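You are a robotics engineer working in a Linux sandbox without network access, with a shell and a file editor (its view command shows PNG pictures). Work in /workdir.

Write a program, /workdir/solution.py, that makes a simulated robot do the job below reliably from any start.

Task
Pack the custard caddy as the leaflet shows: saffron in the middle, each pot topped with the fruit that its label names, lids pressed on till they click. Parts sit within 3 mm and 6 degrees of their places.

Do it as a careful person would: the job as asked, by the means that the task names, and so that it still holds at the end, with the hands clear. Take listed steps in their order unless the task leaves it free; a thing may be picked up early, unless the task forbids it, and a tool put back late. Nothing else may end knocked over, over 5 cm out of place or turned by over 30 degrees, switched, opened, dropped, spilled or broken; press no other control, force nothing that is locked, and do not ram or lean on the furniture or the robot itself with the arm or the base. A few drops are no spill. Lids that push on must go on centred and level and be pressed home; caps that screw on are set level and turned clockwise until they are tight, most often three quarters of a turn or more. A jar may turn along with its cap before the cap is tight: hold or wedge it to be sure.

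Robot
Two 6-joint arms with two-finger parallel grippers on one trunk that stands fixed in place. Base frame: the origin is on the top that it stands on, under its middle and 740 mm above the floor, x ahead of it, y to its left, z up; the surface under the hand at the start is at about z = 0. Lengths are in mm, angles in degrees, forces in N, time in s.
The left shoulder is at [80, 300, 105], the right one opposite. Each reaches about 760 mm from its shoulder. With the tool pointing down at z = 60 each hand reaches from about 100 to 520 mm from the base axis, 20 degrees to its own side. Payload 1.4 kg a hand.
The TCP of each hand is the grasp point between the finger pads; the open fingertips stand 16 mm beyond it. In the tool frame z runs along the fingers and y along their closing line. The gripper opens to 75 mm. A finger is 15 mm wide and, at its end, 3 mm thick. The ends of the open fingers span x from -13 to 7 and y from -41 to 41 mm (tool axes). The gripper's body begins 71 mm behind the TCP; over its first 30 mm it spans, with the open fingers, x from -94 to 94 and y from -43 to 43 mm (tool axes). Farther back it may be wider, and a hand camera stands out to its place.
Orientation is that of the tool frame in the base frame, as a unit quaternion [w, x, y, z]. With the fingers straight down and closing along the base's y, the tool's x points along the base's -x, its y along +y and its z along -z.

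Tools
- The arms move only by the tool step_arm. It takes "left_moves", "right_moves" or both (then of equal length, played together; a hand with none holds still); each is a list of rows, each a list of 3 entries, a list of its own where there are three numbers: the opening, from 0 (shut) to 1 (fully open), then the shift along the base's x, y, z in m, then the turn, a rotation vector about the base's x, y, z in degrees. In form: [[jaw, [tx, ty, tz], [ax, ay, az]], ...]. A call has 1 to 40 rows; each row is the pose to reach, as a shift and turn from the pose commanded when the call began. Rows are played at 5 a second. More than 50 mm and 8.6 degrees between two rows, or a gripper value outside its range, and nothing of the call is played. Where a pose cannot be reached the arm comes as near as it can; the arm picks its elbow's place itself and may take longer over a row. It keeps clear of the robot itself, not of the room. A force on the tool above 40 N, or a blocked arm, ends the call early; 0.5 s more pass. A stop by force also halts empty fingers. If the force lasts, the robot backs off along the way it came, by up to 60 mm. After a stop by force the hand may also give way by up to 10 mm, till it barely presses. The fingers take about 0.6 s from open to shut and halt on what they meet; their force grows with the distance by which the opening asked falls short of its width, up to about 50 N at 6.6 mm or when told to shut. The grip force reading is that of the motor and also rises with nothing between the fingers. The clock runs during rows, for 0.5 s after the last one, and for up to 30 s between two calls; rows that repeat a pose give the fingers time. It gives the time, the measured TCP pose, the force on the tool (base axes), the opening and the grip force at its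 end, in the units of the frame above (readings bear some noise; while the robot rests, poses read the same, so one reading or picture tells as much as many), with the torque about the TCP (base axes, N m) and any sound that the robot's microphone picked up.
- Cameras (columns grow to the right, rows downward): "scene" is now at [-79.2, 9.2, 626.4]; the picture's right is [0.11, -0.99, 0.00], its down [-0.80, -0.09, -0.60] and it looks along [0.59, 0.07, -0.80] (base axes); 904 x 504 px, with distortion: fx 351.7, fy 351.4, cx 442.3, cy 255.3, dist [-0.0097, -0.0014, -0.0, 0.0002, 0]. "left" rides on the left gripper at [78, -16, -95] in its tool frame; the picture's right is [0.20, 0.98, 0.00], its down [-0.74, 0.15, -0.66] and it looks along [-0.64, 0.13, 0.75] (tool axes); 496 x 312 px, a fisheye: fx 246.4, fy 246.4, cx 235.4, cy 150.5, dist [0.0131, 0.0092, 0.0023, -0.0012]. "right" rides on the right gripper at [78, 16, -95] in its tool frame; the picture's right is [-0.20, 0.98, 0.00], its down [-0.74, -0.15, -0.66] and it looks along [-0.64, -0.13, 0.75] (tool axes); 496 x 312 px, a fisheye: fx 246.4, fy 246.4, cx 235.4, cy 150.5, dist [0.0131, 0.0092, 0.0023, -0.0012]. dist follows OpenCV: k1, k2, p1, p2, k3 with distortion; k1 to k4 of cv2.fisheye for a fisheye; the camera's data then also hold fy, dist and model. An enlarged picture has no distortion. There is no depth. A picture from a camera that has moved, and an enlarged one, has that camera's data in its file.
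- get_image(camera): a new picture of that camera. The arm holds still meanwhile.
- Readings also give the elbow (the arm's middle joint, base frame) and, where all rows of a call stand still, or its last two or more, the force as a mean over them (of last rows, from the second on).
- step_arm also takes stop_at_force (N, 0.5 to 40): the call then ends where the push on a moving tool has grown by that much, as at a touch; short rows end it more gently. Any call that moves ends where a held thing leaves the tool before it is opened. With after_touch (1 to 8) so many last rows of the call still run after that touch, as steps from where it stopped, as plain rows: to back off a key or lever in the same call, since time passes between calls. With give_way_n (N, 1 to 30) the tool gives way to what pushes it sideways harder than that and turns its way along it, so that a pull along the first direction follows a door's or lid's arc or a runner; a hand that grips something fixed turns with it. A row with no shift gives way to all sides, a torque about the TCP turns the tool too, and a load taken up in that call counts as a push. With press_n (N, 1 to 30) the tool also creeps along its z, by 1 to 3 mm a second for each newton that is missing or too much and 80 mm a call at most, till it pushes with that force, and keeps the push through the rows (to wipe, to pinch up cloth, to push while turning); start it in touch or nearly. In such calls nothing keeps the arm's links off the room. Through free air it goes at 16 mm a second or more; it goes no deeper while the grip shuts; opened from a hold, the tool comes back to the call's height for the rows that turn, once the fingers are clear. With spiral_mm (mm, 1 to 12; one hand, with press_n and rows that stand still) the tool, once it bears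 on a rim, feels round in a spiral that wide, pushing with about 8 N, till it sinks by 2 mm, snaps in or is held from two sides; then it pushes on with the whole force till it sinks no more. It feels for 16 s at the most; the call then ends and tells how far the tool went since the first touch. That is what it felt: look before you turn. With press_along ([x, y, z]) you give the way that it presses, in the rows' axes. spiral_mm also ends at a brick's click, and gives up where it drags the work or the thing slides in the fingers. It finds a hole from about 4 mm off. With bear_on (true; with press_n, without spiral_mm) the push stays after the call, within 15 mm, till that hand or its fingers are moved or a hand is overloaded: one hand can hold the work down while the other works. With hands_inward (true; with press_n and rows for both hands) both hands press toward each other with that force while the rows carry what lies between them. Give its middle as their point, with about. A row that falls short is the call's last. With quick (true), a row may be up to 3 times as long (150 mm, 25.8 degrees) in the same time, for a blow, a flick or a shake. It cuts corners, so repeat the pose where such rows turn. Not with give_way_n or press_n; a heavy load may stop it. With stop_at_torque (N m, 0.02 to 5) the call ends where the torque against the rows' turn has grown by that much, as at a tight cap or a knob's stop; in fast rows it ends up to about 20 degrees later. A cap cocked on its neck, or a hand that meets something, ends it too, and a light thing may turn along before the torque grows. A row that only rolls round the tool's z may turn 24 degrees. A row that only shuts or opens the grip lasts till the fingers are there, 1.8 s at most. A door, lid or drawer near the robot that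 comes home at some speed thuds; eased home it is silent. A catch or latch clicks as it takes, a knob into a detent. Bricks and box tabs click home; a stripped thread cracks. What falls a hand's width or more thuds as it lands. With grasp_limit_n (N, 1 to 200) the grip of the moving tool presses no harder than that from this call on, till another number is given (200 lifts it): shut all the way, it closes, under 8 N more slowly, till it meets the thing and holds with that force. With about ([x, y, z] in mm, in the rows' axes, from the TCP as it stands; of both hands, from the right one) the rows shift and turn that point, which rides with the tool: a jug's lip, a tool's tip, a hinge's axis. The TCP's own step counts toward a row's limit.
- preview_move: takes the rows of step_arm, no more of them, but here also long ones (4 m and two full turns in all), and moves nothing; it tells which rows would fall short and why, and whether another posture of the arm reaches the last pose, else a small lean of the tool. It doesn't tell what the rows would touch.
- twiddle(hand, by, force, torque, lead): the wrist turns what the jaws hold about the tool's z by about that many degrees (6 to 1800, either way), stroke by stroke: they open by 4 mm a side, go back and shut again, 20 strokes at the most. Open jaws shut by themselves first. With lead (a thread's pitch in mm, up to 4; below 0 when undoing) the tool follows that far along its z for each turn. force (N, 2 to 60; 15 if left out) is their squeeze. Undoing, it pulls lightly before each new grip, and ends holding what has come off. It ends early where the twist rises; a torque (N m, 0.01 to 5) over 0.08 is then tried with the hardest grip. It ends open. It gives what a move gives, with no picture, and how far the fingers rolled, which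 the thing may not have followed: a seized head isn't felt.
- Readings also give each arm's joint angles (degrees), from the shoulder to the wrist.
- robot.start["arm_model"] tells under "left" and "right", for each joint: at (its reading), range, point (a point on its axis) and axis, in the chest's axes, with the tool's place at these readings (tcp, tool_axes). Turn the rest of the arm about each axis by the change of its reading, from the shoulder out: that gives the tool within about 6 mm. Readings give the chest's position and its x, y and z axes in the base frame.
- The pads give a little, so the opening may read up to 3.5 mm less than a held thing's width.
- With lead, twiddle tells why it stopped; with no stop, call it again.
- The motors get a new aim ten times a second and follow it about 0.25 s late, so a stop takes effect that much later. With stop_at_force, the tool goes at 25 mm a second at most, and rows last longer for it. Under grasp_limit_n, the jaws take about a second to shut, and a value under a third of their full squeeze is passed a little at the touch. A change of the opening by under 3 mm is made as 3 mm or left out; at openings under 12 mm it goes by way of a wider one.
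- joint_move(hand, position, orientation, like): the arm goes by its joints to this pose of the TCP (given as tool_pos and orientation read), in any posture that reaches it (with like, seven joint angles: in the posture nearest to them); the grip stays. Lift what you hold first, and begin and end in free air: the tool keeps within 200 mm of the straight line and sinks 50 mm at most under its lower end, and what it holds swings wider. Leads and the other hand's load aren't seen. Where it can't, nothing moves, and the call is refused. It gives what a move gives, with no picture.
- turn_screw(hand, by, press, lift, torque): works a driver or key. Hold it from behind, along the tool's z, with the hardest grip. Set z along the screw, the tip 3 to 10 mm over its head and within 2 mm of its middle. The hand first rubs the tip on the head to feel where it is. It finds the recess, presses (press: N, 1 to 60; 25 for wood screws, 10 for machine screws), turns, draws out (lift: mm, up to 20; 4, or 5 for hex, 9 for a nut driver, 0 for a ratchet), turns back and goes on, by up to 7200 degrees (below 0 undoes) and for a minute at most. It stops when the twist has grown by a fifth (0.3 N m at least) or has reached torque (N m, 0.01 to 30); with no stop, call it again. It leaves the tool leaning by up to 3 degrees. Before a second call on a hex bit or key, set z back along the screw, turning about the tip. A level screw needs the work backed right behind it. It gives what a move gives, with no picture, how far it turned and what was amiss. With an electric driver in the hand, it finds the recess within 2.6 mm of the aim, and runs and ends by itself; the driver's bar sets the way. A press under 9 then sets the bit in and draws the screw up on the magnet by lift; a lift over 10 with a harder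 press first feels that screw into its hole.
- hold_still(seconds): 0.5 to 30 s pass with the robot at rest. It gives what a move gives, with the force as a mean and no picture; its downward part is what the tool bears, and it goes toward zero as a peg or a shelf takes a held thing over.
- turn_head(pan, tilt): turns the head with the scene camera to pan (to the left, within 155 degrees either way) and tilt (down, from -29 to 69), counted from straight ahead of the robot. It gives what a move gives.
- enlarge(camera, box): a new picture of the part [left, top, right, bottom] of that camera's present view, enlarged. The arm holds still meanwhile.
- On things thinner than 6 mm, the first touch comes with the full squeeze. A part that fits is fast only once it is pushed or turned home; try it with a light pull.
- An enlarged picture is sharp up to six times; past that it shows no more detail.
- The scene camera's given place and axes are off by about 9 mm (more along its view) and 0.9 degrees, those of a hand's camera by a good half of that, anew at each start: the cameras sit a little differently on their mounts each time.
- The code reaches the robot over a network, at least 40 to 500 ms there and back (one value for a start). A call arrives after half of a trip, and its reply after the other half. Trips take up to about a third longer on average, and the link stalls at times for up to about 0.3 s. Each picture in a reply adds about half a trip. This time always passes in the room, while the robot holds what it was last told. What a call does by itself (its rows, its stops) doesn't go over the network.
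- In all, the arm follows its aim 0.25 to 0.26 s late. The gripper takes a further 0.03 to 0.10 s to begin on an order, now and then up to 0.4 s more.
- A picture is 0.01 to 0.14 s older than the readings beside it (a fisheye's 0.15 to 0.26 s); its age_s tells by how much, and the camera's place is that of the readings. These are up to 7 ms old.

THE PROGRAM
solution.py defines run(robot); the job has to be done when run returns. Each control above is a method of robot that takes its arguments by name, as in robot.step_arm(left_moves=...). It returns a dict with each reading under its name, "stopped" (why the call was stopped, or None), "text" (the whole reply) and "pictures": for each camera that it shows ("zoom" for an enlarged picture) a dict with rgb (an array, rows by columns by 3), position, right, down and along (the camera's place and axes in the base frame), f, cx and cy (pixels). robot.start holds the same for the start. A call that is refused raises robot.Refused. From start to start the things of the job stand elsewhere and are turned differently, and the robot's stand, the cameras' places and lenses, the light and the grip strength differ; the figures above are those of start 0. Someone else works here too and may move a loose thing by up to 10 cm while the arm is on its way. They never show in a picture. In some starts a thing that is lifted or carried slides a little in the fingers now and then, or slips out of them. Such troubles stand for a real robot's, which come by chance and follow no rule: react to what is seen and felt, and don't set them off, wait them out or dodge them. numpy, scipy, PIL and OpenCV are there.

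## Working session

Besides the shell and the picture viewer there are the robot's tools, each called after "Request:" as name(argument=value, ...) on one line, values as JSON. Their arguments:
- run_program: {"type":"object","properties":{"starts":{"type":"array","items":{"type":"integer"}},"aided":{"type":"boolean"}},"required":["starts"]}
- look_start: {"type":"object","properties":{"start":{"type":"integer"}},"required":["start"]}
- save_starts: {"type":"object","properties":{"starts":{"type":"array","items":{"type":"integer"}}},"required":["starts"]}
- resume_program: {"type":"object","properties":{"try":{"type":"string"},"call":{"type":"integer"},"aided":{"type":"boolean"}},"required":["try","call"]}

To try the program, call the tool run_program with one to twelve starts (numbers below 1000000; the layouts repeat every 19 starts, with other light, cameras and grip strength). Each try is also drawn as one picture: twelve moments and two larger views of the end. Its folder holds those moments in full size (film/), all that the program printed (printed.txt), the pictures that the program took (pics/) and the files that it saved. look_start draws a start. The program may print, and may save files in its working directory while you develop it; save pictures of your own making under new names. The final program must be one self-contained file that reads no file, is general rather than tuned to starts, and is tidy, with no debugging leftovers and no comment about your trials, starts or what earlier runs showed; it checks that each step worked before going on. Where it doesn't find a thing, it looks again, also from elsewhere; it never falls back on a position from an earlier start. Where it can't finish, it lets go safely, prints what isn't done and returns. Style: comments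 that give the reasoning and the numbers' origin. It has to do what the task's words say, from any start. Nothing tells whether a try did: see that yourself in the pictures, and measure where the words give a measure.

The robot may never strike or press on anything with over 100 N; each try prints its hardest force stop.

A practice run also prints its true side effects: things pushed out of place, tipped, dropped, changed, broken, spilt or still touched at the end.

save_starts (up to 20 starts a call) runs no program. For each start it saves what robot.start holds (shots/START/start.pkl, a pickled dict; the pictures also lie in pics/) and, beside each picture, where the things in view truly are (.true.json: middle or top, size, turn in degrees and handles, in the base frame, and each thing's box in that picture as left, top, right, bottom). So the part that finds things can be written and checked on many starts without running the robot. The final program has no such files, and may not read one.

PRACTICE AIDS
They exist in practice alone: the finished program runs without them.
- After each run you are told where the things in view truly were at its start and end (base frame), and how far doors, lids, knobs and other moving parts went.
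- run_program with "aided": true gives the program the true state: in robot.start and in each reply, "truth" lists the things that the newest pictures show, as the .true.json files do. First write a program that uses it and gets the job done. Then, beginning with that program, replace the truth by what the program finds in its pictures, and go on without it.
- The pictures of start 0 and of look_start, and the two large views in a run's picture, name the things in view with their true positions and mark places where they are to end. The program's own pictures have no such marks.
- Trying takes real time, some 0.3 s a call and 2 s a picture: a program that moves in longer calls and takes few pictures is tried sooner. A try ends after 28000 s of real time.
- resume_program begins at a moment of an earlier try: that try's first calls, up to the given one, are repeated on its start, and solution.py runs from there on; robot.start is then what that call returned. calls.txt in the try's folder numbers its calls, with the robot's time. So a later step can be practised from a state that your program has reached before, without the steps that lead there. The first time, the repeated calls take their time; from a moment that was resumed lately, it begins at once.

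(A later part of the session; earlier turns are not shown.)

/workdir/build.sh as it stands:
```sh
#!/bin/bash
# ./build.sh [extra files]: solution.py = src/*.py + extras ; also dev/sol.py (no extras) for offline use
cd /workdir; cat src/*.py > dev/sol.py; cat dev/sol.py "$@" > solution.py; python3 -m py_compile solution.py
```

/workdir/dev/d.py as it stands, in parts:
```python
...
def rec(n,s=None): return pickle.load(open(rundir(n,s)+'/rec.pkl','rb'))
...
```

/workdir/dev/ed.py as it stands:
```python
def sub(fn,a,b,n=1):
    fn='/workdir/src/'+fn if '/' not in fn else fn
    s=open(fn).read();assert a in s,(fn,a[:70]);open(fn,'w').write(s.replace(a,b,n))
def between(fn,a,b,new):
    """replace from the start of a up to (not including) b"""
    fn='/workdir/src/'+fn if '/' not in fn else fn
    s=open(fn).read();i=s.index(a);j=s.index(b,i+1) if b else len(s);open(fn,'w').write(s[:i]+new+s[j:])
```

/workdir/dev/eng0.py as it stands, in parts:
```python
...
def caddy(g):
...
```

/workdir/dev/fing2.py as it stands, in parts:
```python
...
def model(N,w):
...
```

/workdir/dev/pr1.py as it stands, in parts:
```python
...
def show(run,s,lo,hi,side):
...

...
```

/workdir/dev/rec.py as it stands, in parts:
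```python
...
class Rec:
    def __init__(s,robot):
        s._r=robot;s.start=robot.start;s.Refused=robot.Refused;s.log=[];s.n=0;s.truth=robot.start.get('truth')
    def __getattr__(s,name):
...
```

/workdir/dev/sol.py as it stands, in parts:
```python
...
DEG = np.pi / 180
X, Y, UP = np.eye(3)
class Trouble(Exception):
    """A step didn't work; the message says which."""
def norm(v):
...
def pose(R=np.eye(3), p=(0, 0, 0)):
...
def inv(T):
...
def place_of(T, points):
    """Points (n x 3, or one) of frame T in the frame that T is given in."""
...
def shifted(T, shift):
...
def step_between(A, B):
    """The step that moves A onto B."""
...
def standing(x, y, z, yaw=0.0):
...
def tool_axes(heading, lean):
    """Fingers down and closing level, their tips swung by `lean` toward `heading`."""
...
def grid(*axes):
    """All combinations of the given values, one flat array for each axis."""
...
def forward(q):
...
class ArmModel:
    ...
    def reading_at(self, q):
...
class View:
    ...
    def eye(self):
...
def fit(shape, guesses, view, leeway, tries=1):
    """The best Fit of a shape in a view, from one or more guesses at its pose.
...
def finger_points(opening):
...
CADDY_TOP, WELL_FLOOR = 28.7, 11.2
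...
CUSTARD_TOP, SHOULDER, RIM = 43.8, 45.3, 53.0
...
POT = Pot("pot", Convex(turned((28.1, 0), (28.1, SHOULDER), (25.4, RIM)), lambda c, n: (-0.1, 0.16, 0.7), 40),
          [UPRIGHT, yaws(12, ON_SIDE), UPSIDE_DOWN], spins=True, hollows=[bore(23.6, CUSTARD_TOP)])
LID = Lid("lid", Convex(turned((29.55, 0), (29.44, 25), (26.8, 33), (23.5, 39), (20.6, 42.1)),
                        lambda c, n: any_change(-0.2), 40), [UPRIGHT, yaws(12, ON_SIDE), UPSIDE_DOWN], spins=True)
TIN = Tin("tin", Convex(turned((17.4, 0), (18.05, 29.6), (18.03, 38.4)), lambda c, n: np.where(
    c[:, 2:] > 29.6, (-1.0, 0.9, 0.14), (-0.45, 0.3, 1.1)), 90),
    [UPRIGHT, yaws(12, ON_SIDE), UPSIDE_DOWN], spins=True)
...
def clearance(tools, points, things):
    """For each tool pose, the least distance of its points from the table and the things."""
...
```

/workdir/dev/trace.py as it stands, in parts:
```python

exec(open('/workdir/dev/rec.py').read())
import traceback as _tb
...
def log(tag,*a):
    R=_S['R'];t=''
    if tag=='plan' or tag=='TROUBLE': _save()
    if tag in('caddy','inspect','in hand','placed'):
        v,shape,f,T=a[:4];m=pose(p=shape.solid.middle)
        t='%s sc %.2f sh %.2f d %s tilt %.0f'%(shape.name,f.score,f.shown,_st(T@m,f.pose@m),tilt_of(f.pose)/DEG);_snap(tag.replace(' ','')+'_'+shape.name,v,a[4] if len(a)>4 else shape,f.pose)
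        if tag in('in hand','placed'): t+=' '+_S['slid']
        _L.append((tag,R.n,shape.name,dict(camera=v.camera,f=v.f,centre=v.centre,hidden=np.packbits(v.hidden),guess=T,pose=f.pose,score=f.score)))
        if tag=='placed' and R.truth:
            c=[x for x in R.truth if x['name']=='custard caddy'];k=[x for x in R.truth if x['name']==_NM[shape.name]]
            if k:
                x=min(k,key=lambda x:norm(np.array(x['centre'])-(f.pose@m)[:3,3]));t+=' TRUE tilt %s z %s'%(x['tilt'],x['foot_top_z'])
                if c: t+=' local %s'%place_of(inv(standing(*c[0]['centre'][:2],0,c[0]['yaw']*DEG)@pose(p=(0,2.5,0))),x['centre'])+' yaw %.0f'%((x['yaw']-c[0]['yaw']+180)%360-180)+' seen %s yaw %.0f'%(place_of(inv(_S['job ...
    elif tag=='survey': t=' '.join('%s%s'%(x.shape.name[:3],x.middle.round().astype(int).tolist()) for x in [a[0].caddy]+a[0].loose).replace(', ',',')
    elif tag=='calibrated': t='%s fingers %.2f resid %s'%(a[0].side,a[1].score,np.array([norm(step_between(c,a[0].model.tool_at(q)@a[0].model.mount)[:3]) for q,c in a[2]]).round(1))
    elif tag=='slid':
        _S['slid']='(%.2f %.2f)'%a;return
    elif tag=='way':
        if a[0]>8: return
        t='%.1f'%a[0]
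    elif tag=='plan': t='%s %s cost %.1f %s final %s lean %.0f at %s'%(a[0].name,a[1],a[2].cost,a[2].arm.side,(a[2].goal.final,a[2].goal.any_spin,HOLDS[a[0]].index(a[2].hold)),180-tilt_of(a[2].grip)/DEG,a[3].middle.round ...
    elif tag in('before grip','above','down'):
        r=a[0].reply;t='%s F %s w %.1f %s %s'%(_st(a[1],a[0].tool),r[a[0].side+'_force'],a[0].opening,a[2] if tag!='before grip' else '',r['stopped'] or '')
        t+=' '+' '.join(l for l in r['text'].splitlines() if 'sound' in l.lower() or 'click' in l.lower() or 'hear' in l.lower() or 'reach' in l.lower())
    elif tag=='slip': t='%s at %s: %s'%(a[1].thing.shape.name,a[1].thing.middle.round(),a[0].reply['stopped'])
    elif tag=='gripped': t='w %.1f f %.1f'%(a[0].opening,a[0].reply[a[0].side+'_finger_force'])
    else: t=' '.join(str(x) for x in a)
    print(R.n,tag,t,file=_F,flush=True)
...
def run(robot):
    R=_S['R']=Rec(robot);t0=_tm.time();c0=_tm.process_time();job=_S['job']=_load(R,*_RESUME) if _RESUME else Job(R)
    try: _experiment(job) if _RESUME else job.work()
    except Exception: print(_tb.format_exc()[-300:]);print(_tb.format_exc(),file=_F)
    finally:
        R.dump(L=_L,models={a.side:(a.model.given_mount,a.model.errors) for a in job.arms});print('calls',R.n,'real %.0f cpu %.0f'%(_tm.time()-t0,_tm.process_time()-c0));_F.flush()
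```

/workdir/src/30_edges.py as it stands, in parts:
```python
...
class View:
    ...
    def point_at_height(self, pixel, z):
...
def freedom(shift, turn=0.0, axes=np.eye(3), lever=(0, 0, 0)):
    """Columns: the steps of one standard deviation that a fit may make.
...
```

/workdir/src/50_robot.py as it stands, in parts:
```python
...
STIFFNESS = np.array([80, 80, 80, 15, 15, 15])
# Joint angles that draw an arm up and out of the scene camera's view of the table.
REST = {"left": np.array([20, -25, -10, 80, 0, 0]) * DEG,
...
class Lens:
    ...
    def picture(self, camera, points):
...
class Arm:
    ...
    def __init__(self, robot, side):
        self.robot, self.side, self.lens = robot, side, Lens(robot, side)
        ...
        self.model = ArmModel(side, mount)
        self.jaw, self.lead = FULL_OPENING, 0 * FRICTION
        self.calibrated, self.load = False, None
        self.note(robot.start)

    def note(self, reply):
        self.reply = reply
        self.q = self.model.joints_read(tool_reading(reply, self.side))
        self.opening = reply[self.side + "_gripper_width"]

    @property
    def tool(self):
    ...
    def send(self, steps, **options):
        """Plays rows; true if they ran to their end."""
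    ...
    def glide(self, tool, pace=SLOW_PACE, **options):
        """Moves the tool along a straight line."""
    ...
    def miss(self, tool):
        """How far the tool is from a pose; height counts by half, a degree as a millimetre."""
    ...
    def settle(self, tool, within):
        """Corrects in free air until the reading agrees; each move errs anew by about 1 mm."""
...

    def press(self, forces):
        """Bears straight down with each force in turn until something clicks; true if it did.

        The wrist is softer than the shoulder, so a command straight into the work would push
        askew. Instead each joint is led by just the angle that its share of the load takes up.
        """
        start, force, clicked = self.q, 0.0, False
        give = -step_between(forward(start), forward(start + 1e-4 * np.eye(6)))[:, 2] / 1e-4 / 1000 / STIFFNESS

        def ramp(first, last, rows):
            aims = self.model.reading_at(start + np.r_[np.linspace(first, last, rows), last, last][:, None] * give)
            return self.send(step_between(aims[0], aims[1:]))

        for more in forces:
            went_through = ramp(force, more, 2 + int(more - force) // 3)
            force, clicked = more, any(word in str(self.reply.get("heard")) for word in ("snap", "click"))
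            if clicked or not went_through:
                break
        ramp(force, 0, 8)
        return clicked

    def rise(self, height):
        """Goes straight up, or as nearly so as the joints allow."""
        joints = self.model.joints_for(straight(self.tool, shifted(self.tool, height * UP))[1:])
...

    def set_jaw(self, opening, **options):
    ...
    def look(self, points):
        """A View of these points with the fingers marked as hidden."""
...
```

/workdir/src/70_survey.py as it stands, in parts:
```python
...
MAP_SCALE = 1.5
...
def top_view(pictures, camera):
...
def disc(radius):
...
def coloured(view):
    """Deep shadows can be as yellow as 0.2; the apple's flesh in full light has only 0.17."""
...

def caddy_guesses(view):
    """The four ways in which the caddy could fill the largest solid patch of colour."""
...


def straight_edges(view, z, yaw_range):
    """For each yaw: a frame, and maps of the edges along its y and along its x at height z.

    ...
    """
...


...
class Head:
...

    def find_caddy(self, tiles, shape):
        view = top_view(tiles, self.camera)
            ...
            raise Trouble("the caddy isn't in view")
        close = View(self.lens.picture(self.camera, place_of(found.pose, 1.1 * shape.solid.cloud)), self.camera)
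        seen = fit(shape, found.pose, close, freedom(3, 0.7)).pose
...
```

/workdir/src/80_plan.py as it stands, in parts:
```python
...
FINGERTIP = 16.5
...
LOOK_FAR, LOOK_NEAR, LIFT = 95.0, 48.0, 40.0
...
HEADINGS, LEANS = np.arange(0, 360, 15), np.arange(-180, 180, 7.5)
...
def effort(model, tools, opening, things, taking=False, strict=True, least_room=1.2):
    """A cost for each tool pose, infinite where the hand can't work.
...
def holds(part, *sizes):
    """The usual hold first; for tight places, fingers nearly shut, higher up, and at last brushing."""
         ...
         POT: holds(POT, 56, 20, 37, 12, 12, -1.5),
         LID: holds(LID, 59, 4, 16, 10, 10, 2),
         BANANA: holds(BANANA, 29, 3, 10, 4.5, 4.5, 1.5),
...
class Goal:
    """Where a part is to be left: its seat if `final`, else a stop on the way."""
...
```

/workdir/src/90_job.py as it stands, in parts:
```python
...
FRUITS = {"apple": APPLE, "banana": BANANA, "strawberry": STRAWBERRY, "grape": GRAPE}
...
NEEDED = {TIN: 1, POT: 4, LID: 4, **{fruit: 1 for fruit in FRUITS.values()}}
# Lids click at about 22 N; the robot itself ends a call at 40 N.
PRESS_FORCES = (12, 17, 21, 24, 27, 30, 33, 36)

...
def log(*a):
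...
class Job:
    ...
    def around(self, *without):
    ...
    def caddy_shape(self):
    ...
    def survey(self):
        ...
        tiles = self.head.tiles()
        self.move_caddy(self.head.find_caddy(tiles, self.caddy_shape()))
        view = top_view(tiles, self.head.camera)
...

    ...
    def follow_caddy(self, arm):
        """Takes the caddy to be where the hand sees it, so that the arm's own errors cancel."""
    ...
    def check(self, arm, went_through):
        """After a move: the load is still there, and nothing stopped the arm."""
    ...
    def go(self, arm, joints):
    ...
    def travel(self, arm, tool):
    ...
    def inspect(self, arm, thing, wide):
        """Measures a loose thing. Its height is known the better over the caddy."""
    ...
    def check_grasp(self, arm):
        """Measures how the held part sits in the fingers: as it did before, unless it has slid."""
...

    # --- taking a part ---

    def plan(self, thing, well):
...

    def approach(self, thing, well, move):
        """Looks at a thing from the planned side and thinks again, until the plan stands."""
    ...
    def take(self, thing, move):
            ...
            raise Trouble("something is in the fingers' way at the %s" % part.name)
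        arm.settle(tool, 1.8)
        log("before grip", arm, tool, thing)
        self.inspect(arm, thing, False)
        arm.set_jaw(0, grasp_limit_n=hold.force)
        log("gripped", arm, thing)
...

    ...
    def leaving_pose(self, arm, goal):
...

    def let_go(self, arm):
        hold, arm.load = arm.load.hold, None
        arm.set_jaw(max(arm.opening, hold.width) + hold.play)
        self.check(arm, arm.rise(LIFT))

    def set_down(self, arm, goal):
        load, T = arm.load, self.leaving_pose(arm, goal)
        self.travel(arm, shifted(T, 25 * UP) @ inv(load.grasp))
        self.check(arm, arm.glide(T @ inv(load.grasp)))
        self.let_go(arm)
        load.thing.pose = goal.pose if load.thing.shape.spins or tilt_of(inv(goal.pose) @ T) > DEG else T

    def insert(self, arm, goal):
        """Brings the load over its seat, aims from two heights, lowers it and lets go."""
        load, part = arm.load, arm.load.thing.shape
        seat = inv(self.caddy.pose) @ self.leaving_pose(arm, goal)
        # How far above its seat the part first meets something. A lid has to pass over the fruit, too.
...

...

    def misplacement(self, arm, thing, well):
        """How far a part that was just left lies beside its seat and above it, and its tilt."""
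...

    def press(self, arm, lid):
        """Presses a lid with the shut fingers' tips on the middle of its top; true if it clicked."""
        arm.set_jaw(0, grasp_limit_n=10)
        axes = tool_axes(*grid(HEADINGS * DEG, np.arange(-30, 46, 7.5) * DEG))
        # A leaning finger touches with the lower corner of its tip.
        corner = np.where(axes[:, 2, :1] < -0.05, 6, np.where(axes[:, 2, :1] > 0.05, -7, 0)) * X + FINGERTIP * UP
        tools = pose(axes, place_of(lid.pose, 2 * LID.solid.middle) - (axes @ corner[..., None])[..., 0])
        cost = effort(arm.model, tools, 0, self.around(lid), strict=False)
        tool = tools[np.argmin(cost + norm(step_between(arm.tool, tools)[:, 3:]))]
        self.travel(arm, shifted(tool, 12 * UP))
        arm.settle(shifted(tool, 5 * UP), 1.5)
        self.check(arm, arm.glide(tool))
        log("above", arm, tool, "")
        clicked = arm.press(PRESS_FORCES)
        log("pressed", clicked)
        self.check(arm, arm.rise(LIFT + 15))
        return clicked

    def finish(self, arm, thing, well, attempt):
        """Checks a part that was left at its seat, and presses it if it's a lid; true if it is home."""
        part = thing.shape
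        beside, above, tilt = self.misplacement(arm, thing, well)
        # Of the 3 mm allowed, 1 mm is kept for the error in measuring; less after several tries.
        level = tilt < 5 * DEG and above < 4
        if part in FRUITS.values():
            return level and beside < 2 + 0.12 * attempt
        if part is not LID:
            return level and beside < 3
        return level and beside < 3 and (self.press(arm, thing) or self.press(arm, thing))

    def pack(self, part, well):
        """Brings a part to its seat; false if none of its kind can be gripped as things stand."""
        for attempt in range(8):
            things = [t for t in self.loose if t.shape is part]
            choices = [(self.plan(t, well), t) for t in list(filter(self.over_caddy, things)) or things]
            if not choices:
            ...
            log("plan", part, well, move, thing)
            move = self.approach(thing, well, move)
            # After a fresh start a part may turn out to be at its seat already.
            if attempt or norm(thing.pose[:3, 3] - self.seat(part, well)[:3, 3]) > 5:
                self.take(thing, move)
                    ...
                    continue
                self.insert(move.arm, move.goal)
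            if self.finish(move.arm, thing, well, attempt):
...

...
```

```bash
cd /workdir && rm -rf tmp/src_bak4 && cp -r src tmp/src_bak4 && cd dev && python3 - <<'EOF'
from ed import *
# clicks are noted whenever they are heard
sub('50_robot.py',"self.calibrated, self.load = False, None","self.calibrated, self.load, self.clicked = False, None, False")
sub('50_robot.py','''        self.opening = reply[self.side + "_gripper_width"]
''','''        self.opening = reply[self.side + "_gripper_width"]
        self.clicked |= any(word in str(reply.get("heard")) for word in ("snap", "click"))
''')
between('50_robot.py','    def press(self, forces):','    def rise(','''    def press(self, forces):
        """Bears straight down with each force in turn, until a click has been heard.

        The wrist is softer than the shoulder, so a command straight into the work would push
        askew. Instead each joint is led by just the angle that its share of the load takes up.
        """
        start, force = self.q, 0.0
        give = -step_between(forward(start), forward(start + 1e-4 * np.eye(6)))[:, 2] / 1e-4 / 1000 / STIFFNESS

        def ramp(first, last, rows):
            aims = self.model.reading_at(start + np.r_[np.linspace(first, last, rows), last, last][:, None] * give)
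            return self.send(step_between(aims[0], aims[1:]))

        for more in forces:
            # After a stop the robot has let up by itself.
            if not ramp(force, more, 2 + int(more - force) // 3):
                return
            force = more
            if self.clicked and force >= CLICK_FORCE:
                break
        ramp(force, 0, 8)

''')
sub('50_robot.py','# Joint angles that draw','# Lids click at about this force (N).\nCLICK_FORCE = 21\n# Joint angles that draw')
sub('90_job.py','''# Lids click at about 22 N; the robot itself ends a call at 40 N.
PRESS_FORCES = (12, 17, 21, 24, 27, 30, 33, 36)''','''# The robot itself ends a call at 40 N.
PRESS_FORCES = (12, 17, 21, 24, 27, 30, 33, 36)''')

# the caddy is sought where it was first
between('70_survey.py','def caddy_guesses(view):','def straight_edges','''def caddy_guesses(view, gaps):
    """The four ways in which the caddy could fill the largest patch of colour with its gaps closed."""
    mask = cv2.medianBlur(cv2.morphologyEx(coloured(view), cv2.MORPH_CLOSE, disc(gaps * MAP_SCALE / 2)), 41)
    depth = cv2.distanceTransform(np.pad(mask, 1), cv2.DIST_L2, 5)[1:-1, 1:-1]
    # The patch's core is free of the smaller things that touch it in the picture.
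    count, labels = cv2.connectedComponents((depth >= 0.55 * depth.max()).astype(np.uint8))
    pixels = np.argwhere(labels == labels.flat[np.argmax(depth)])[:, ::-1]
    centre, _, angle = cv2.minAreaRect(view.point_at_height(pixels, 0.7 * CADDY_TOP)[:, :2].astype(np.float32))
    return standing(*centre, 0, (angle + np.arange(4) * 90) * DEG)


''')
between('70_survey.py','    def find_caddy(','        close = View','''    def find_caddy(self, tiles, shape, earlier):
        """It is sought where it last stood, then by its colour, then so across the grey of lids."""
        view = top_view(tiles, self.camera)
        for guesses in earlier + [caddy_guesses(view, gaps) for gaps in (0, 60)]:
            found = fit(shape, guesses, view, freedom((6, 6, 4), (0.5, 0.5, 3)), tries=2)
            if found.score > 0.4:
                break
        else:
            raise Trouble("the caddy isn't in view")
''')
sub('90_job.py',"self.head.find_caddy(tiles, self.caddy_shape()))","self.head.find_caddy(tiles, self.caddy_shape(), [self.caddy.pose] if self.caddy else []))")

sub('90_job.py','''    # --- taking a part ---
''','''    def home_in(self, arm, look, wanted, within):
        """Corrects until a picture agrees as well, for the joints have play that the readings don't show."""
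        for _ in range(4):
            arm.settle(wanted(), within)
            look()
            if arm.miss(wanted()) < 1.3 * within:
                break

    # --- taking a part ---
''')
sub('90_job.py','''        arm.settle(tool, 1.8)
        log("before grip", arm, tool, thing)
        self.inspect(arm, thing, False)
''','''        self.home_in(arm, lambda: self.inspect(arm, thing, False), lambda: thing.pose @ move.grip, 1.8)
        log("before grip", arm, thing.pose @ move.grip, thing)
''')
between('90_job.py','    def let_go(','    def set_down','''    def let_go(self, arm):
        """Fingers that can't open freely are wedged, and would carry the work off: they try higher up."""
        load = arm.load
        for _ in range(3):
            arm.set_jaw(max(load.opening, load.hold.width) + load.hold.play)
            log("opened", arm.opening - arm.jaw)
            if arm.opening > arm.jaw - 1.2:
                break
            arm.set_jaw(0)
            arm.rise(4)
        else:
            arm.set_jaw(load.hold.width + 2)
        arm.load = None
        self.check(arm, arm.rise(LIFT))

''')
between('90_job.py','    def insert(','    def misplacement','''    def release_height(self, load, seat):
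        """For a fruit, the least at which the opened fingers miss the pot even if the hand sinks by 2.5 mm."""
        heights = load.hold.drop + np.arange(0, 8, 0.5)
        tools = shifted(seat, (heights - 2.5)[:, None] * UP) @ inv(load.grasp)
        clear = clearance(tools, finger_points(load.hold.width + load.hold.play), self.packed.values()) > 1
        return heights[np.argmax(clear) if clear.any() else -1]

    def insert(self, arm, well, any_spin):
        """Brings the load over its seat, aims from two heights, lowers it and lets go."""
        load, part = arm.load, arm.load.thing.shape
        seat = inv(self.caddy.pose) @ self.leaving_pose(arm, Goal(self.seat(part, well), any_spin, True))
        # How far above its seat the part first meets something. A lid has to pass over the fruit, too.
        entry = {TIN: CADDY_TOP - WELL_FLOOR, POT: CADDY_TOP - WELL_FLOOR, LID: RIM - SHOULDER}.get(part, RIM - CUSTARD_TOP)
        hover = entry + (34 if part is LID else 15)

        def tool(height):
            return shifted(self.caddy.pose @ seat, height * UP) @ inv(load.grasp)

        def aim():
            self.check_grasp(arm)
            self.follow_caddy(arm)
            self.leaving_pose(arm, Goal(self.caddy.pose @ seat, False, True))

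        self.travel(arm, tool(hover))
        arm.clicked = False
        for _ in range(3):
            aim()
            self.check(arm, arm.glide(tool(entry + 4)))
            aim()
            if part in FRUITS.values():
                # Nothing guides a fruit, so it is aimed once more where it is let go.
                drop = self.release_height(load, self.caddy.pose @ seat)
                self.check(arm, arm.glide(tool(drop + 1)))
                self.home_in(arm, lambda: self.follow_caddy(arm), lambda: tool(drop), 0.9)
                log("down", arm, tool(drop), drop)
                self.check(arm, True)
                return self.let_go(arm)
            arm.settle(tool(entry + 3), 1.0)
            log("above", arm, tool(entry + 3), "")
            self.check(arm, arm.glide(tool(load.hold.drop)))
            log("down", arm, tool(load.hold.drop), "")
            if arm.tool[2, 3] < tool(min(entry - 2, 5))[2, 3]:
                return self.let_go(arm)
            self.check(arm, arm.rise(entry + 10))
        raise Trouble("the %s won't go in" % part.name)

''')
sub('90_job.py',"self.insert(move.arm, move.goal)","self.insert(move.arm, well, move.goal.any_spin)")
between('90_job.py','    def press(self, arm, lid):','    def finish','''    def press(self, arm, lid):
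        """Presses a lid with the shut fingers' tips on the middle of its top; true if it has clicked."""
        axes = tool_axes(*grid(HEADINGS * DEG, np.arange(-30, 46, 7.5) * DEG))
        # A leaning finger touches with the lower corner of its tip.
        corner = np.where(axes[:, 2, :1] < -0.05, 6, np.where(axes[:, 2, :1] > 0.05, -7, 0)) * X + FINGERTIP * UP
        tools = pose(axes, place_of(lid.pose, 2 * LID.solid.middle) - (axes @ corner[..., None])[..., 0])
        cost = effort(arm.model, tools, 0, self.around(lid), strict=False)
        tool = tools[np.argmin(cost + norm(step_between(arm.tool, tools)[:, 3:]))]
        self.travel(arm, shifted(tool, 14 * UP))
        arm.set_jaw(0, grasp_limit_n=10)
        arm.settle(shifted(tool, 5 * UP), 1.5)
        self.check(arm, arm.glide(tool))
        log("above", arm, tool, "")
        arm.press(PRESS_FORCES)
        log("pressed", arm.clicked, arm.reply["stopped"] or "")
        self.check(arm, arm.rise(LIFT + 15))
        return arm.clicked

''')
sub('80_plan.py',"LID: holds(LID, 59, 4, 16, 10, 10, 2),","LID: holds(LID, 59, 4, 16, 10, 10, 2.5),")
sub('/workdir/dev/rec.py',"            s.n+=1\n","            s.n+=1\n            if s.n>s.cap: raise KeyboardInterrupt('call cap')\n")
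sub('/workdir/dev/rec.py',"s.log=[];s.n=0;","s.log=[];s.n=0;s.cap=1050;")
sub('/workdir/dev/trace.py',"    except Exception: print","    except (Exception,KeyboardInterrupt): print")
sub('/workdir/dev/trace.py',"    elif tag=='slid':","    elif tag=='opened':\n        if a[0]>-1.2: return\n        t='%.1f'%a[0]\n    elif tag=='slid':")
EOF
cd .. && ./build.sh dev/trace.py && cat dev/d.py && cat dev/sv3.py | head -40
```

```text
import os;os.environ['OMP_NUM_THREADS']=os.environ['OPENBLAS_NUM_THREADS']='1'
import sys,pickle,glob,time,json
sys.path[:0]=['/workdir/dev','/workdir']
from sol import *
from montage import montage
np.set_printoptions(suppress=True,linewidth=170,precision=3)
def rundir(n,s=None): return sorted(glob.glob(f'/workdir/runs/{n:03d}_start{"*" if s is None else s}'))[0]
def rec(n,s=None): return pickle.load(open(rundir(n,s)+'/rec.pkl','rb'))
import functools
@functools.lru_cache(None)
def picmap(d):
    log=pickle.load(open(d+'/rec.pkl','rb'))['log'];ns=[p['n'] for l in log for p in l[2]['pictures'].values()]
    fs=[f for f in sorted(glob.glob(d+'/pics/*.png'),key=lambda f:int(f.split('/')[-1].split('_')[0])) if '/000_' not in f]
    if len(fs)!=len(ns): print('picmap',len(fs),len(ns));fs=fs[-len(ns):]
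    return dict(zip(ns,fs))
def rgb(d,n): return cv2.imread(picmap(d)[n])[...,::-1].copy()
def mkview(d,n,camera,f,centre,hidden=None):
    v=View({'rgb':rgb(d,n),'f':f,'cx':centre[0],'cy':centre[1]},camera)
    if hidden is not None: v.hidden=hidden.copy()
    return v
def draw(v,shape=None,T=None,scale=1,col=(0,255,0),im=None,gain=1):
    if im is None:
        im=cv2.resize(np.clip(v.rgb[...,::-1]*float(gain),0,255).astype(np.uint8),None,fx=scale,fy=scale,interpolation=cv2.INTER_AREA if scale<1 else cv2.INTER_CUBIC)
    if shape is not None:
        rows=shape.edges(place_of(inv(T),v.eye));P=v.project(place_of(T,rows[:,:3]));ok=v.shows(P)
        for p,o in zip((P+.5)*scale-.5,ok):
            if abs(p).max()<5000: cv2.circle(im,(int(p[0]*8),int(p[1]*8)),8,col if o else (255,0,0),-1,cv2.LINE_AA,3)
    return im
from sv2 import *
import io,contextlib
NM={'pot':'custard pot','lid':'dome lid','tin':'saffron tin','banana':'banana slice','grape':'seedless grape','strawberry':'ripe strawberry','apple':'apple piece','lemon':'lemon wedge'}
def cmp(t,tr):
    c=[x for x in tr if x['name']==NM[t.shape.name]]
    if not c: return ''
    x=min(c,key=lambda x:norm(t.middle-x['centre']));e=t.middle-x['centre']
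    return '%.0f/%.0f'%(norm(e),min(tilt_of(t.pose)/DEG,180-tilt_of(t.pose)/DEG)-min(x['tilt'],180-x['tilt']))
if __name__=='__main__':
  ims=[]
  for s in [int(a) for a in sys.argv[1:]] or STARTS:
    v,C,tr,info=prep(s);L=find_leaflet(v,C)
    for l in L: v.hide(l.cloud,6)
    B=find_boards(v);v.hide(Thing(Caddy,C).cloud,2);t0=time.time()
    buf=io.StringIO()
    with contextlib.redirect_stdout(buf):
        pots=find_large(POT,4,v,custard_map(v),B);h=v.hidden.copy()
        lids=find_large(LID,4,v,lid_map(v),B)
    v.hidden[:]=h
    t1=time.time();small=find_small([TIN,BANANA,GRAPE,STRAWBERRY,APPLE,LEMON],v,B);t2=time.time()
    print(s,' '.join(l.split()[1] for l in buf.getvalue().splitlines()),'|',' '.join(cmp(t,tr) for t in pots+lids),'%.1f %.1f'%(t1-t0,t2-t1))
    print('    ',' '.join('%s %s (%.2f %.2f %.2f)'%(t.shape.name[:3],cmp(t,tr),t.info[0],*t.info[2:]) for t in sorted(small,key=lambda t:t.shape.name)))
```

```bash
cd /workdir/dev && python3 - <<'EOF'
from ed import *
sub('90_job.py',"        self.travel(arm, tool(hover))\n        arm.clicked = False\n","        self.travel(arm, tool(hover))\n")
sub('90_job.py',"            move = self.approach(thing, well, move)\n","            move = self.approach(thing, well, move)\n            move.arm.clicked = False\n")
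between('90_job.py','    def finish(','    def pack(','''    def finish(self, arm, thing, well, attempt):
        """Checks a part that was left at its seat, and presses it if it's a lid; true if it is home."""
        part = thing.shape
        if part is LID and arm.clicked:
            # It has caught as it was set on, so it needs no look, only the press.
            thing.pose = self.seat(part, well)
            return self.press(arm, thing)
        beside, above, tilt = self.misplacement(arm, thing, well)
        # Of the 3 mm allowed, 1 mm is kept for the error in measuring; less after several tries.
        level = tilt < 5 * DEG and above < 4
        if part in FRUITS.values():
            return level and beside < 2 + 0.12 * attempt
        if part is not LID:
            return level and beside < 3
        return level and beside < 3 and (self.press(arm, thing) or self.press(arm, thing))

''')
EOF
cd .. && ./build.sh dev/trace.py
```

```text
(no output)
```

Request:
run_program(starts=[1,2,3,4,6,8], aided=true)

```text
start 1: the program ran to its end; ended at 520 s after 268 calls; force stops 0; side effects: none; picture: runs/027_start1/film.png
truly, at the start (base frame, mm): custard caddy middle [317.0, -100.0, 15.0], turned -90.0 degrees; saffron tin middle [234.0, 286.0, 30.0], turned -171.0 degrees; custard pot middle [177.0, 111.0, 32.0], turned 10.0 degrees; custard pot middle [289.0, 169.0, 37.0], turned 169.0 degrees; custard pot middle [160.0, 211.0, 27.0], turned 101.0 degrees; custard pot middle [368.0, 171.0, 37.0], turned 90.0 degrees; ripe strawberry middle [147.0, -181.0, 14.0], turned 153.0 degrees; seedless grape middle [161.0, -249.0, 11.0], turned 36.0 degrees; apple piece middle [238.0, -302.0, 21.0], turned -143.0 degrees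; banana slice middle [235.0, 34.0, 13.0], turned 9.0 degrees; dome lid middle [262.0, -424.0, 32.0], turned 98.0 degrees; dome lid middle [297.0, -576.0, 27.0], turned 19.0 degrees; dome lid middle [373.0, -417.0, 32.0], turned 87.0 degrees; dome lid middle [390.0, -500.0, 32.0], turned -113.0 degrees; pot board middle [318.0, 175.0, 5.0], turned -90.0 degrees; lid board middle [323.0, -419.0, 5.0], turned -93.0 degrees
truly, at the end (base frame, mm): custard caddy middle [298.0, -55.0, 15.0], turned -105.0 degrees; saffron tin middle [301.0, -56.0, 31.0], turned 139.0 degrees; custard pot middle [337.0, -117.0, 38.0], turned 163.0 degrees; custard pot middle [415.0, 85.0, 38.0], turned -125.0 degrees; custard pot middle [326.0, -220.0, 27.0], turned 8.0 degrees; custard pot middle [239.0, -87.0, 43.0], turned 43.0 degrees; ripe strawberry middle [147.0, -181.0, 14.0], turned 153.0 degrees; seedless grape middle [161.0, -249.0, 11.0], turned 36.0 degrees; apple piece middle [238.0, -302.0, 21.0], turned -143.0 degrees; banana slice middle [242.0, 78.0, 18.0], turned -3.0 degrees; dome lid middle [262.0, -424.0, 32.0], turned 98.0 degrees; dome lid middle [297.0, -576.0, 27.0], turned 19.0 degrees; dome lid middle [373.0, -417.0, 32.0], turned 87.0 degrees; dome lid middle [390.0, -500.0, 32.0], turned -113.0 degrees; lemon wedge middle [319.0, 100.0, 20.0], turned 171.0 degrees; caddy leaflet middle [562.0, -98.0, 133.0], turned -90.0 degrees
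Starting afresh: the tin isn't where it was.
Starting afresh: the pot isn't where it was.
Starting afresh: the pot isn't in its place.
Starting afresh: the pot doesn't sit in the fingers as it should.
Starting afresh: the caddy isn't where it was.
Starting afresh: the pot isn't where it was.
calls 268 real 449 cpu 107

start 2: the program ran to its end; ended at 746 s after 486 calls; force stops 0; side effects: none; picture: runs/027_start2/film.png
truly, at the start (base frame, mm): custard caddy middle [335.0, -17.0, 15.0], turned -89.0 degrees; saffron tin middle [232.0, 136.0, 24.0], turned 38.0 degrees; custard pot middle [339.0, 425.0, 32.0], turned 64.0 degrees; custard pot middle [318.0, 271.0, 37.0], turned 90.0 degrees; custard pot middle [254.0, 436.0, 27.0], turned 91.0 degrees; custard pot middle [400.0, 321.0, 37.0], turned -125.0 degrees; ripe strawberry middle [194.0, -152.0, 14.0], turned -59.0 degrees; seedless grape middle [212.0, -403.0, 11.0], turned -156.0 degrees; apple piece middle [464.0, -339.0, 21.0], turned -144.0 degrees; banana slice middle [229.0, 224.0, 8.0], turned -175.0 degrees; dome lid middle [318.0, -271.0, 32.0], turned 90.0 degrees; dome lid middle [225.0, -254.0, 27.0], turned -10.0 degrees; dome lid middle [395.0, -299.0, 32.0], turned -176.0 degrees; dome lid middle [322.0, -445.0, 22.0], turned 74.0 degrees; pot board middle [368.0, 275.0, 5.0], turned -90.0 degrees; lid board middle [368.0, -275.0, 5.0], turned -90.0 degrees
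truly, at the end (base frame, mm): custard caddy middle [335.0, -17.0, 15.0], turned -89.0 degrees; saffron tin middle [338.0, -17.0, 31.0], turned 165.0 degrees; custard pot middle [286.0, 33.0, 38.0], turned -49.0 degrees; custard pot middle [287.0, -67.0, 38.0], turned 47.0 degrees; custard pot middle [386.0, 34.0, 38.0], turned 47.0 degrees; custard pot middle [387.0, -66.0, 38.0], turned -174.0 degrees; ripe strawberry middle [288.0, 34.0, 69.0], turned 1.0 degrees; seedless grape middle [286.0, -66.0, 66.0], turned -111.0 degrees; apple piece middle [388.0, 34.0, 66.0], turned -89.0 degrees; banana slice middle [388.0, -68.0, 63.0], turned 138.0 degrees; dome lid middle [386.0, 35.0, 80.0], turned 171.0 degrees; dome lid middle [287.0, 33.0, 80.0], turned 156.0 degrees; dome lid middle [388.0, -66.0, 80.0], turned -126.0 degrees; dome lid middle [287.0, -67.0, 79.0], turned -175.0 degrees; lid board middle [368.0, -275.0, 5.0], turned -90.0 degrees; pot board middle [368.0, 275.0, 5.0], turned -90.0 degrees
calls 486 real 582 cpu 78

start 3: the program ran to its end; ended at 843 s after 466 calls; force stops 0; side effects: none; picture: runs/027_start3/film.png
truly, at the start (base frame, mm): custard caddy middle [363.0, 14.0, 15.0], turned -91.0 degrees; saffron tin middle [390.0, 449.0, 20.0], turned 40.0 degrees; custard pot middle [433.0, 356.0, 37.0], turned -167.0 degrees; custard pot middle [324.0, 273.0, 37.0], turned 91.0 degrees; custard pot middle [222.0, 379.0, 31.0], turned 118.0 degrees; custard pot middle [424.0, 274.0, 37.0], turned 91.0 degrees; ripe strawberry middle [225.0, -103.0, 14.0], turned 10.0 degrees; seedless grape middle [342.0, -161.0, 21.0], turned 149.0 degrees; apple piece middle [254.0, -193.0, 21.0], turned -147.0 degrees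; banana slice middle [476.0, 206.0, 18.0], turned 97.0 degrees; dome lid middle [312.0, -320.0, 32.0], turned -16.0 degrees; dome lid middle [314.0, -423.0, 29.0], turned -79.0 degrees; dome lid middle [409.0, -331.0, 32.0], turned 77.0 degrees; dome lid middle [498.0, -275.0, 27.0], turned 10.0 degrees; lid board middle [355.0, -283.0, 5.0], turned -90.0 degrees; pot board middle [374.0, 277.0, 5.0], turned -89.0 degrees
truly, at the end (base frame, mm): custard caddy middle [363.0, 14.0, 15.0], turned -91.0 degrees; saffron tin middle [365.0, 13.0, 31.0], turned -41.0 degrees; custard pot middle [415.0, 63.0, 38.0], turned 152.0 degrees; custard pot middle [414.0, -37.0, 38.0], turned 44.0 degrees; custard pot middle [316.0, 65.0, 38.0], turned 7.0 degrees; custard pot middle [314.0, -36.0, 38.0], turned 29.0 degrees; ripe strawberry middle [315.0, 63.0, 69.0], turned -135.0 degrees; seedless grape middle [317.0, -36.0, 66.0], turned 160.0 degrees; apple piece middle [415.0, 65.0, 66.0], turned -89.0 degrees; banana slice middle [414.0, -36.0, 63.0], turned 66.0 degrees; dome lid middle [314.0, -36.0, 79.0], turned 67.0 degrees; dome lid middle [315.0, 65.0, 80.0], turned 54.0 degrees; dome lid middle [414.0, -37.0, 79.0], turned 126.0 degrees; dome lid middle [415.0, 63.0, 79.0], turned 60.0 degrees; lid board middle [355.0, -283.0, 5.0], turned -90.0 degrees; pot board middle [374.0, 277.0, 5.0], turned -90.0 degrees
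Starting afresh: the pot isn't where it was.
calls 466 real 615 cpu 92

start 4: the program ran to its end; ended at 640 s after 382 calls; force stops 0; side effects: none; picture: runs/027_start4/film.png
truly, at the start (base frame, mm): custard caddy middle [362.0, -56.0, 15.0], turned -93.0 degrees; saffron tin middle [372.0, 399.0, 20.0], turned 7.0 degrees; custard pot middle [252.0, 318.0, 37.0], turned 38.0 degrees; custard pot middle [318.0, 221.0, 37.0], turned 90.0 degrees; custard pot middle [447.0, 324.0, 37.0], turned 102.0 degrees; custard pot middle [409.0, 197.0, 37.0], turned -148.0 degrees; ripe strawberry middle [188.0, -218.0, 14.0], turned 104.0 degrees; seedless grape middle [479.0, -416.0, 21.0], turned 100.0 degrees; apple piece middle [445.0, -478.0, 11.0], turned -21.0 degrees; banana slice middle [468.0, 76.0, 14.0], turned 175.0 degrees; dome lid middle [314.0, -361.0, 32.0], turned 70.0 degrees; dome lid middle [327.0, -477.0, 22.0], turned 154.0 degrees; dome lid middle [423.0, -311.0, 32.0], turned 90.0 degrees; dome lid middle [377.0, -216.0, 32.0], turned 169.0 degrees; lid board middle [373.0, -315.0, 5.0], turned -90.0 degrees; pot board middle [368.0, 225.0, 5.0], turned -90.0 degrees
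truly, at the end (base frame, mm): custard caddy middle [362.0, -56.0, 15.0], turned -93.0 degrees; saffron tin middle [364.0, -57.0, 31.0], turned -68.0 degrees; custard pot middle [317.0, -4.0, 38.0], turned -26.0 degrees; custard pot middle [311.0, -104.0, 38.0], turned 48.0 degrees; custard pot middle [412.0, -110.0, 38.0], turned 40.0 degrees; custard pot middle [416.0, -10.0, 38.0], turned -175.0 degrees; ripe strawberry middle [317.0, -4.0, 69.0], turned -1.0 degrees; seedless grape middle [312.0, -105.0, 66.0], turned 158.0 degrees; apple piece middle [445.0, -478.0, 11.0], turned -21.0 degrees; banana slice middle [412.0, -110.0, 63.0], turned -77.0 degrees; dome lid middle [314.0, -360.0, 32.0], turned 70.0 degrees; dome lid middle [327.0, -477.0, 22.0], turned 154.0 degrees; dome lid middle [423.0, -311.0, 32.0], turned 90.0 degrees; dome lid middle [376.0, -216.0, 32.0], turned 169.0 degrees; lid board middle [373.0, -315.0, 5.0], turned -90.0 degrees; pot board middle [368.0, 225.0, 5.0], turned -90.0 degrees
Starting afresh: the apple can't be gripped.
Starting afresh: the apple can't be gripped.
Starting afresh: the apple can't be gripped.
Starting afresh: the apple can't be gripped.
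Starting afresh: the apple can't be gripped.
Starting afresh: the apple can't be gripped.
calls 382 real 560 cpu 125

start 6: the program ran to its end; ended at 619 s after 331 calls; force stops 0; side effects: none; picture: runs/027_start6/film.png
truly, at the start (base frame, mm): custard caddy middle [364.0, 85.0, 15.0], turned -84.0 degrees; saffron tin middle [454.0, -62.0, 30.0], turned -4.0 degrees; custard pot middle [289.0, 553.0, 27.0], turned 175.0 degrees; custard pot middle [318.0, 387.0, 37.0], turned -10.0 degrees; custard pot middle [394.0, 554.0, 27.0], turned 20.0 degrees; custard pot middle [422.0, 413.0, 37.0], turned -113.0 degrees; ripe strawberry middle [199.0, -100.0, 14.0], turned -5.0 degrees; seedless grape middle [373.0, 226.0, 11.0], turned -179.0 degrees; apple piece middle [498.0, -217.0, 18.0], turned 18.0 degrees; banana slice middle [231.0, 454.0, 14.0], turned -94.0 degrees; dome lid middle [337.0, -214.0, 32.0], turned -105.0 degrees; dome lid middle [351.0, -362.0, 22.0], turned 58.0 degrees; dome lid middle [418.0, -171.0, 32.0], turned 90.0 degrees; dome lid middle [491.0, -310.0, 27.0], turned -68.0 degrees; lemon wedge middle [368.0, 283.0, 20.0], turned 175.0 degrees; pot board middle [368.0, 375.0, 5.0], turned -90.0 degrees
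truly, at the end (base frame, mm): custard caddy middle [364.0, 85.0, 15.0], turned -84.0 degrees; saffron tin middle [366.0, 86.0, 31.0], turned 18.0 degrees; custard pot middle [420.0, 40.0, 38.0], turned 97.0 degrees; custard pot middle [411.0, 140.0, 38.0], turned -49.0 degrees; custard pot middle [311.0, 130.0, 38.0], turned -48.0 degrees; custard pot middle [321.0, 31.0, 38.0], turned -171.0 degrees; ripe strawberry middle [311.0, 131.0, 69.0], turned 15.0 degrees; seedless grape middle [321.0, 30.0, 66.0], turned -156.0 degrees; apple piece middle [498.0, -217.0, 18.0], turned 18.0 degrees; banana slice middle [420.0, 41.0, 63.0], turned 155.0 degrees; dome lid middle [337.0, -214.0, 32.0], turned -105.0 degrees; dome lid middle [351.0, -362.0, 22.0], turned 58.0 degrees; dome lid middle [418.0, -171.0, 32.0], turned 90.0 degrees; dome lid middle [491.0, -310.0, 27.0], turned -68.0 degrees; pot board middle [368.0, 375.0, 5.0], turned -90.0 degrees; lemon wedge middle [368.0, 283.0, 20.0], turned 175.0 degrees
Starting afresh: the apple can't be gripped.
Starting afresh: the apple can't be gripped.
Starting afresh: the apple can't be gripped.
Starting afresh: the apple can't be gripped.
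Starting afresh: the apple can't be gripped.
Starting afresh: the apple can't be gripped.
calls 331 real 520 cpu 98

start 8: the program ran to its end; ended at 538 s after 375 calls; force stops 0; side effects: none; picture: runs/027_start8/film.png
truly, at the start (base frame, mm): custard caddy middle [363.0, -29.0, 15.0], turned 1.0 degrees; saffron tin middle [509.0, 297.0, 20.0], turned -161.0 degrees; custard pot middle [447.0, 157.0, 37.0], turned 18.0 degrees; custard pot middle [318.0, 254.0, 37.0], turned 87.0 degrees; custard pot middle [286.0, 382.0, 37.0], turned -11.0 degrees; custard pot middle [418.0, 249.0, 37.0], turned 87.0 degrees; ripe strawberry middle [288.0, -235.0, 24.0], turned 90.0 degrees; seedless grape middle [500.0, -413.0, 11.0], turned 84.0 degrees; apple piece middle [413.0, -386.0, 21.0], turned -88.0 degrees; banana slice middle [234.0, 219.0, 13.0], turned -95.0 degrees; dome lid middle [318.0, -321.0, 32.0], turned 90.0 degrees; dome lid middle [287.0, -420.0, 32.0], turned 175.0 degrees; dome lid middle [395.0, -315.0, 32.0], turned 7.0 degrees; dome lid middle [202.0, -189.0, 22.0], turned -160.0 degrees; pot board middle [368.0, 256.0, 5.0], turned -93.0 degrees; lid board middle [368.0, -325.0, 5.0], turned -90.0 degrees
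truly, at the end (base frame, mm): custard caddy middle [363.0, -29.0, 15.0], turned 1.0 degrees; saffron tin middle [363.0, -26.0, 31.0], turned 150.0 degrees; custard pot middle [313.0, 24.0, 38.0], turned -17.0 degrees; custard pot middle [314.0, -77.0, 38.0], turned 53.0 degrees; custard pot middle [410.0, 23.0, 42.0], turned -59.0 degrees; custard pot middle [413.0, -76.0, 38.0], turned 87.0 degrees; ripe strawberry middle [288.0, -235.0, 24.0], turned 90.0 degrees; seedless grape middle [500.0, -413.0, 11.0], turned 84.0 degrees; apple piece middle [413.0, -386.0, 21.0], turned -88.0 degrees; banana slice middle [397.0, 24.0, 66.0], turned 97.0 degrees; dome lid middle [318.0, -321.0, 32.0], turned 90.0 degrees; dome lid middle [287.0, -420.0, 32.0], turned 175.0 degrees; dome lid middle [395.0, -315.0, 32.0], turned 7.0 degrees; dome lid middle [202.0, -189.0, 22.0], turned -160.0 degrees; lid board middle [368.0, -325.0, 5.0], turned -90.0 degrees; pot board middle [368.0, 256.0, 5.0], turned -93.0 degrees
Starting afresh: the pot can't be put there from this grip.
Starting afresh: the fingers missed the banana.
Starting afresh: the banana isn't where it was.
Starting afresh: no banana is in sight.
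Starting afresh: no banana is in sight.
Starting afresh: no banana is in sight.
calls 375 real 504 cpu 115
```

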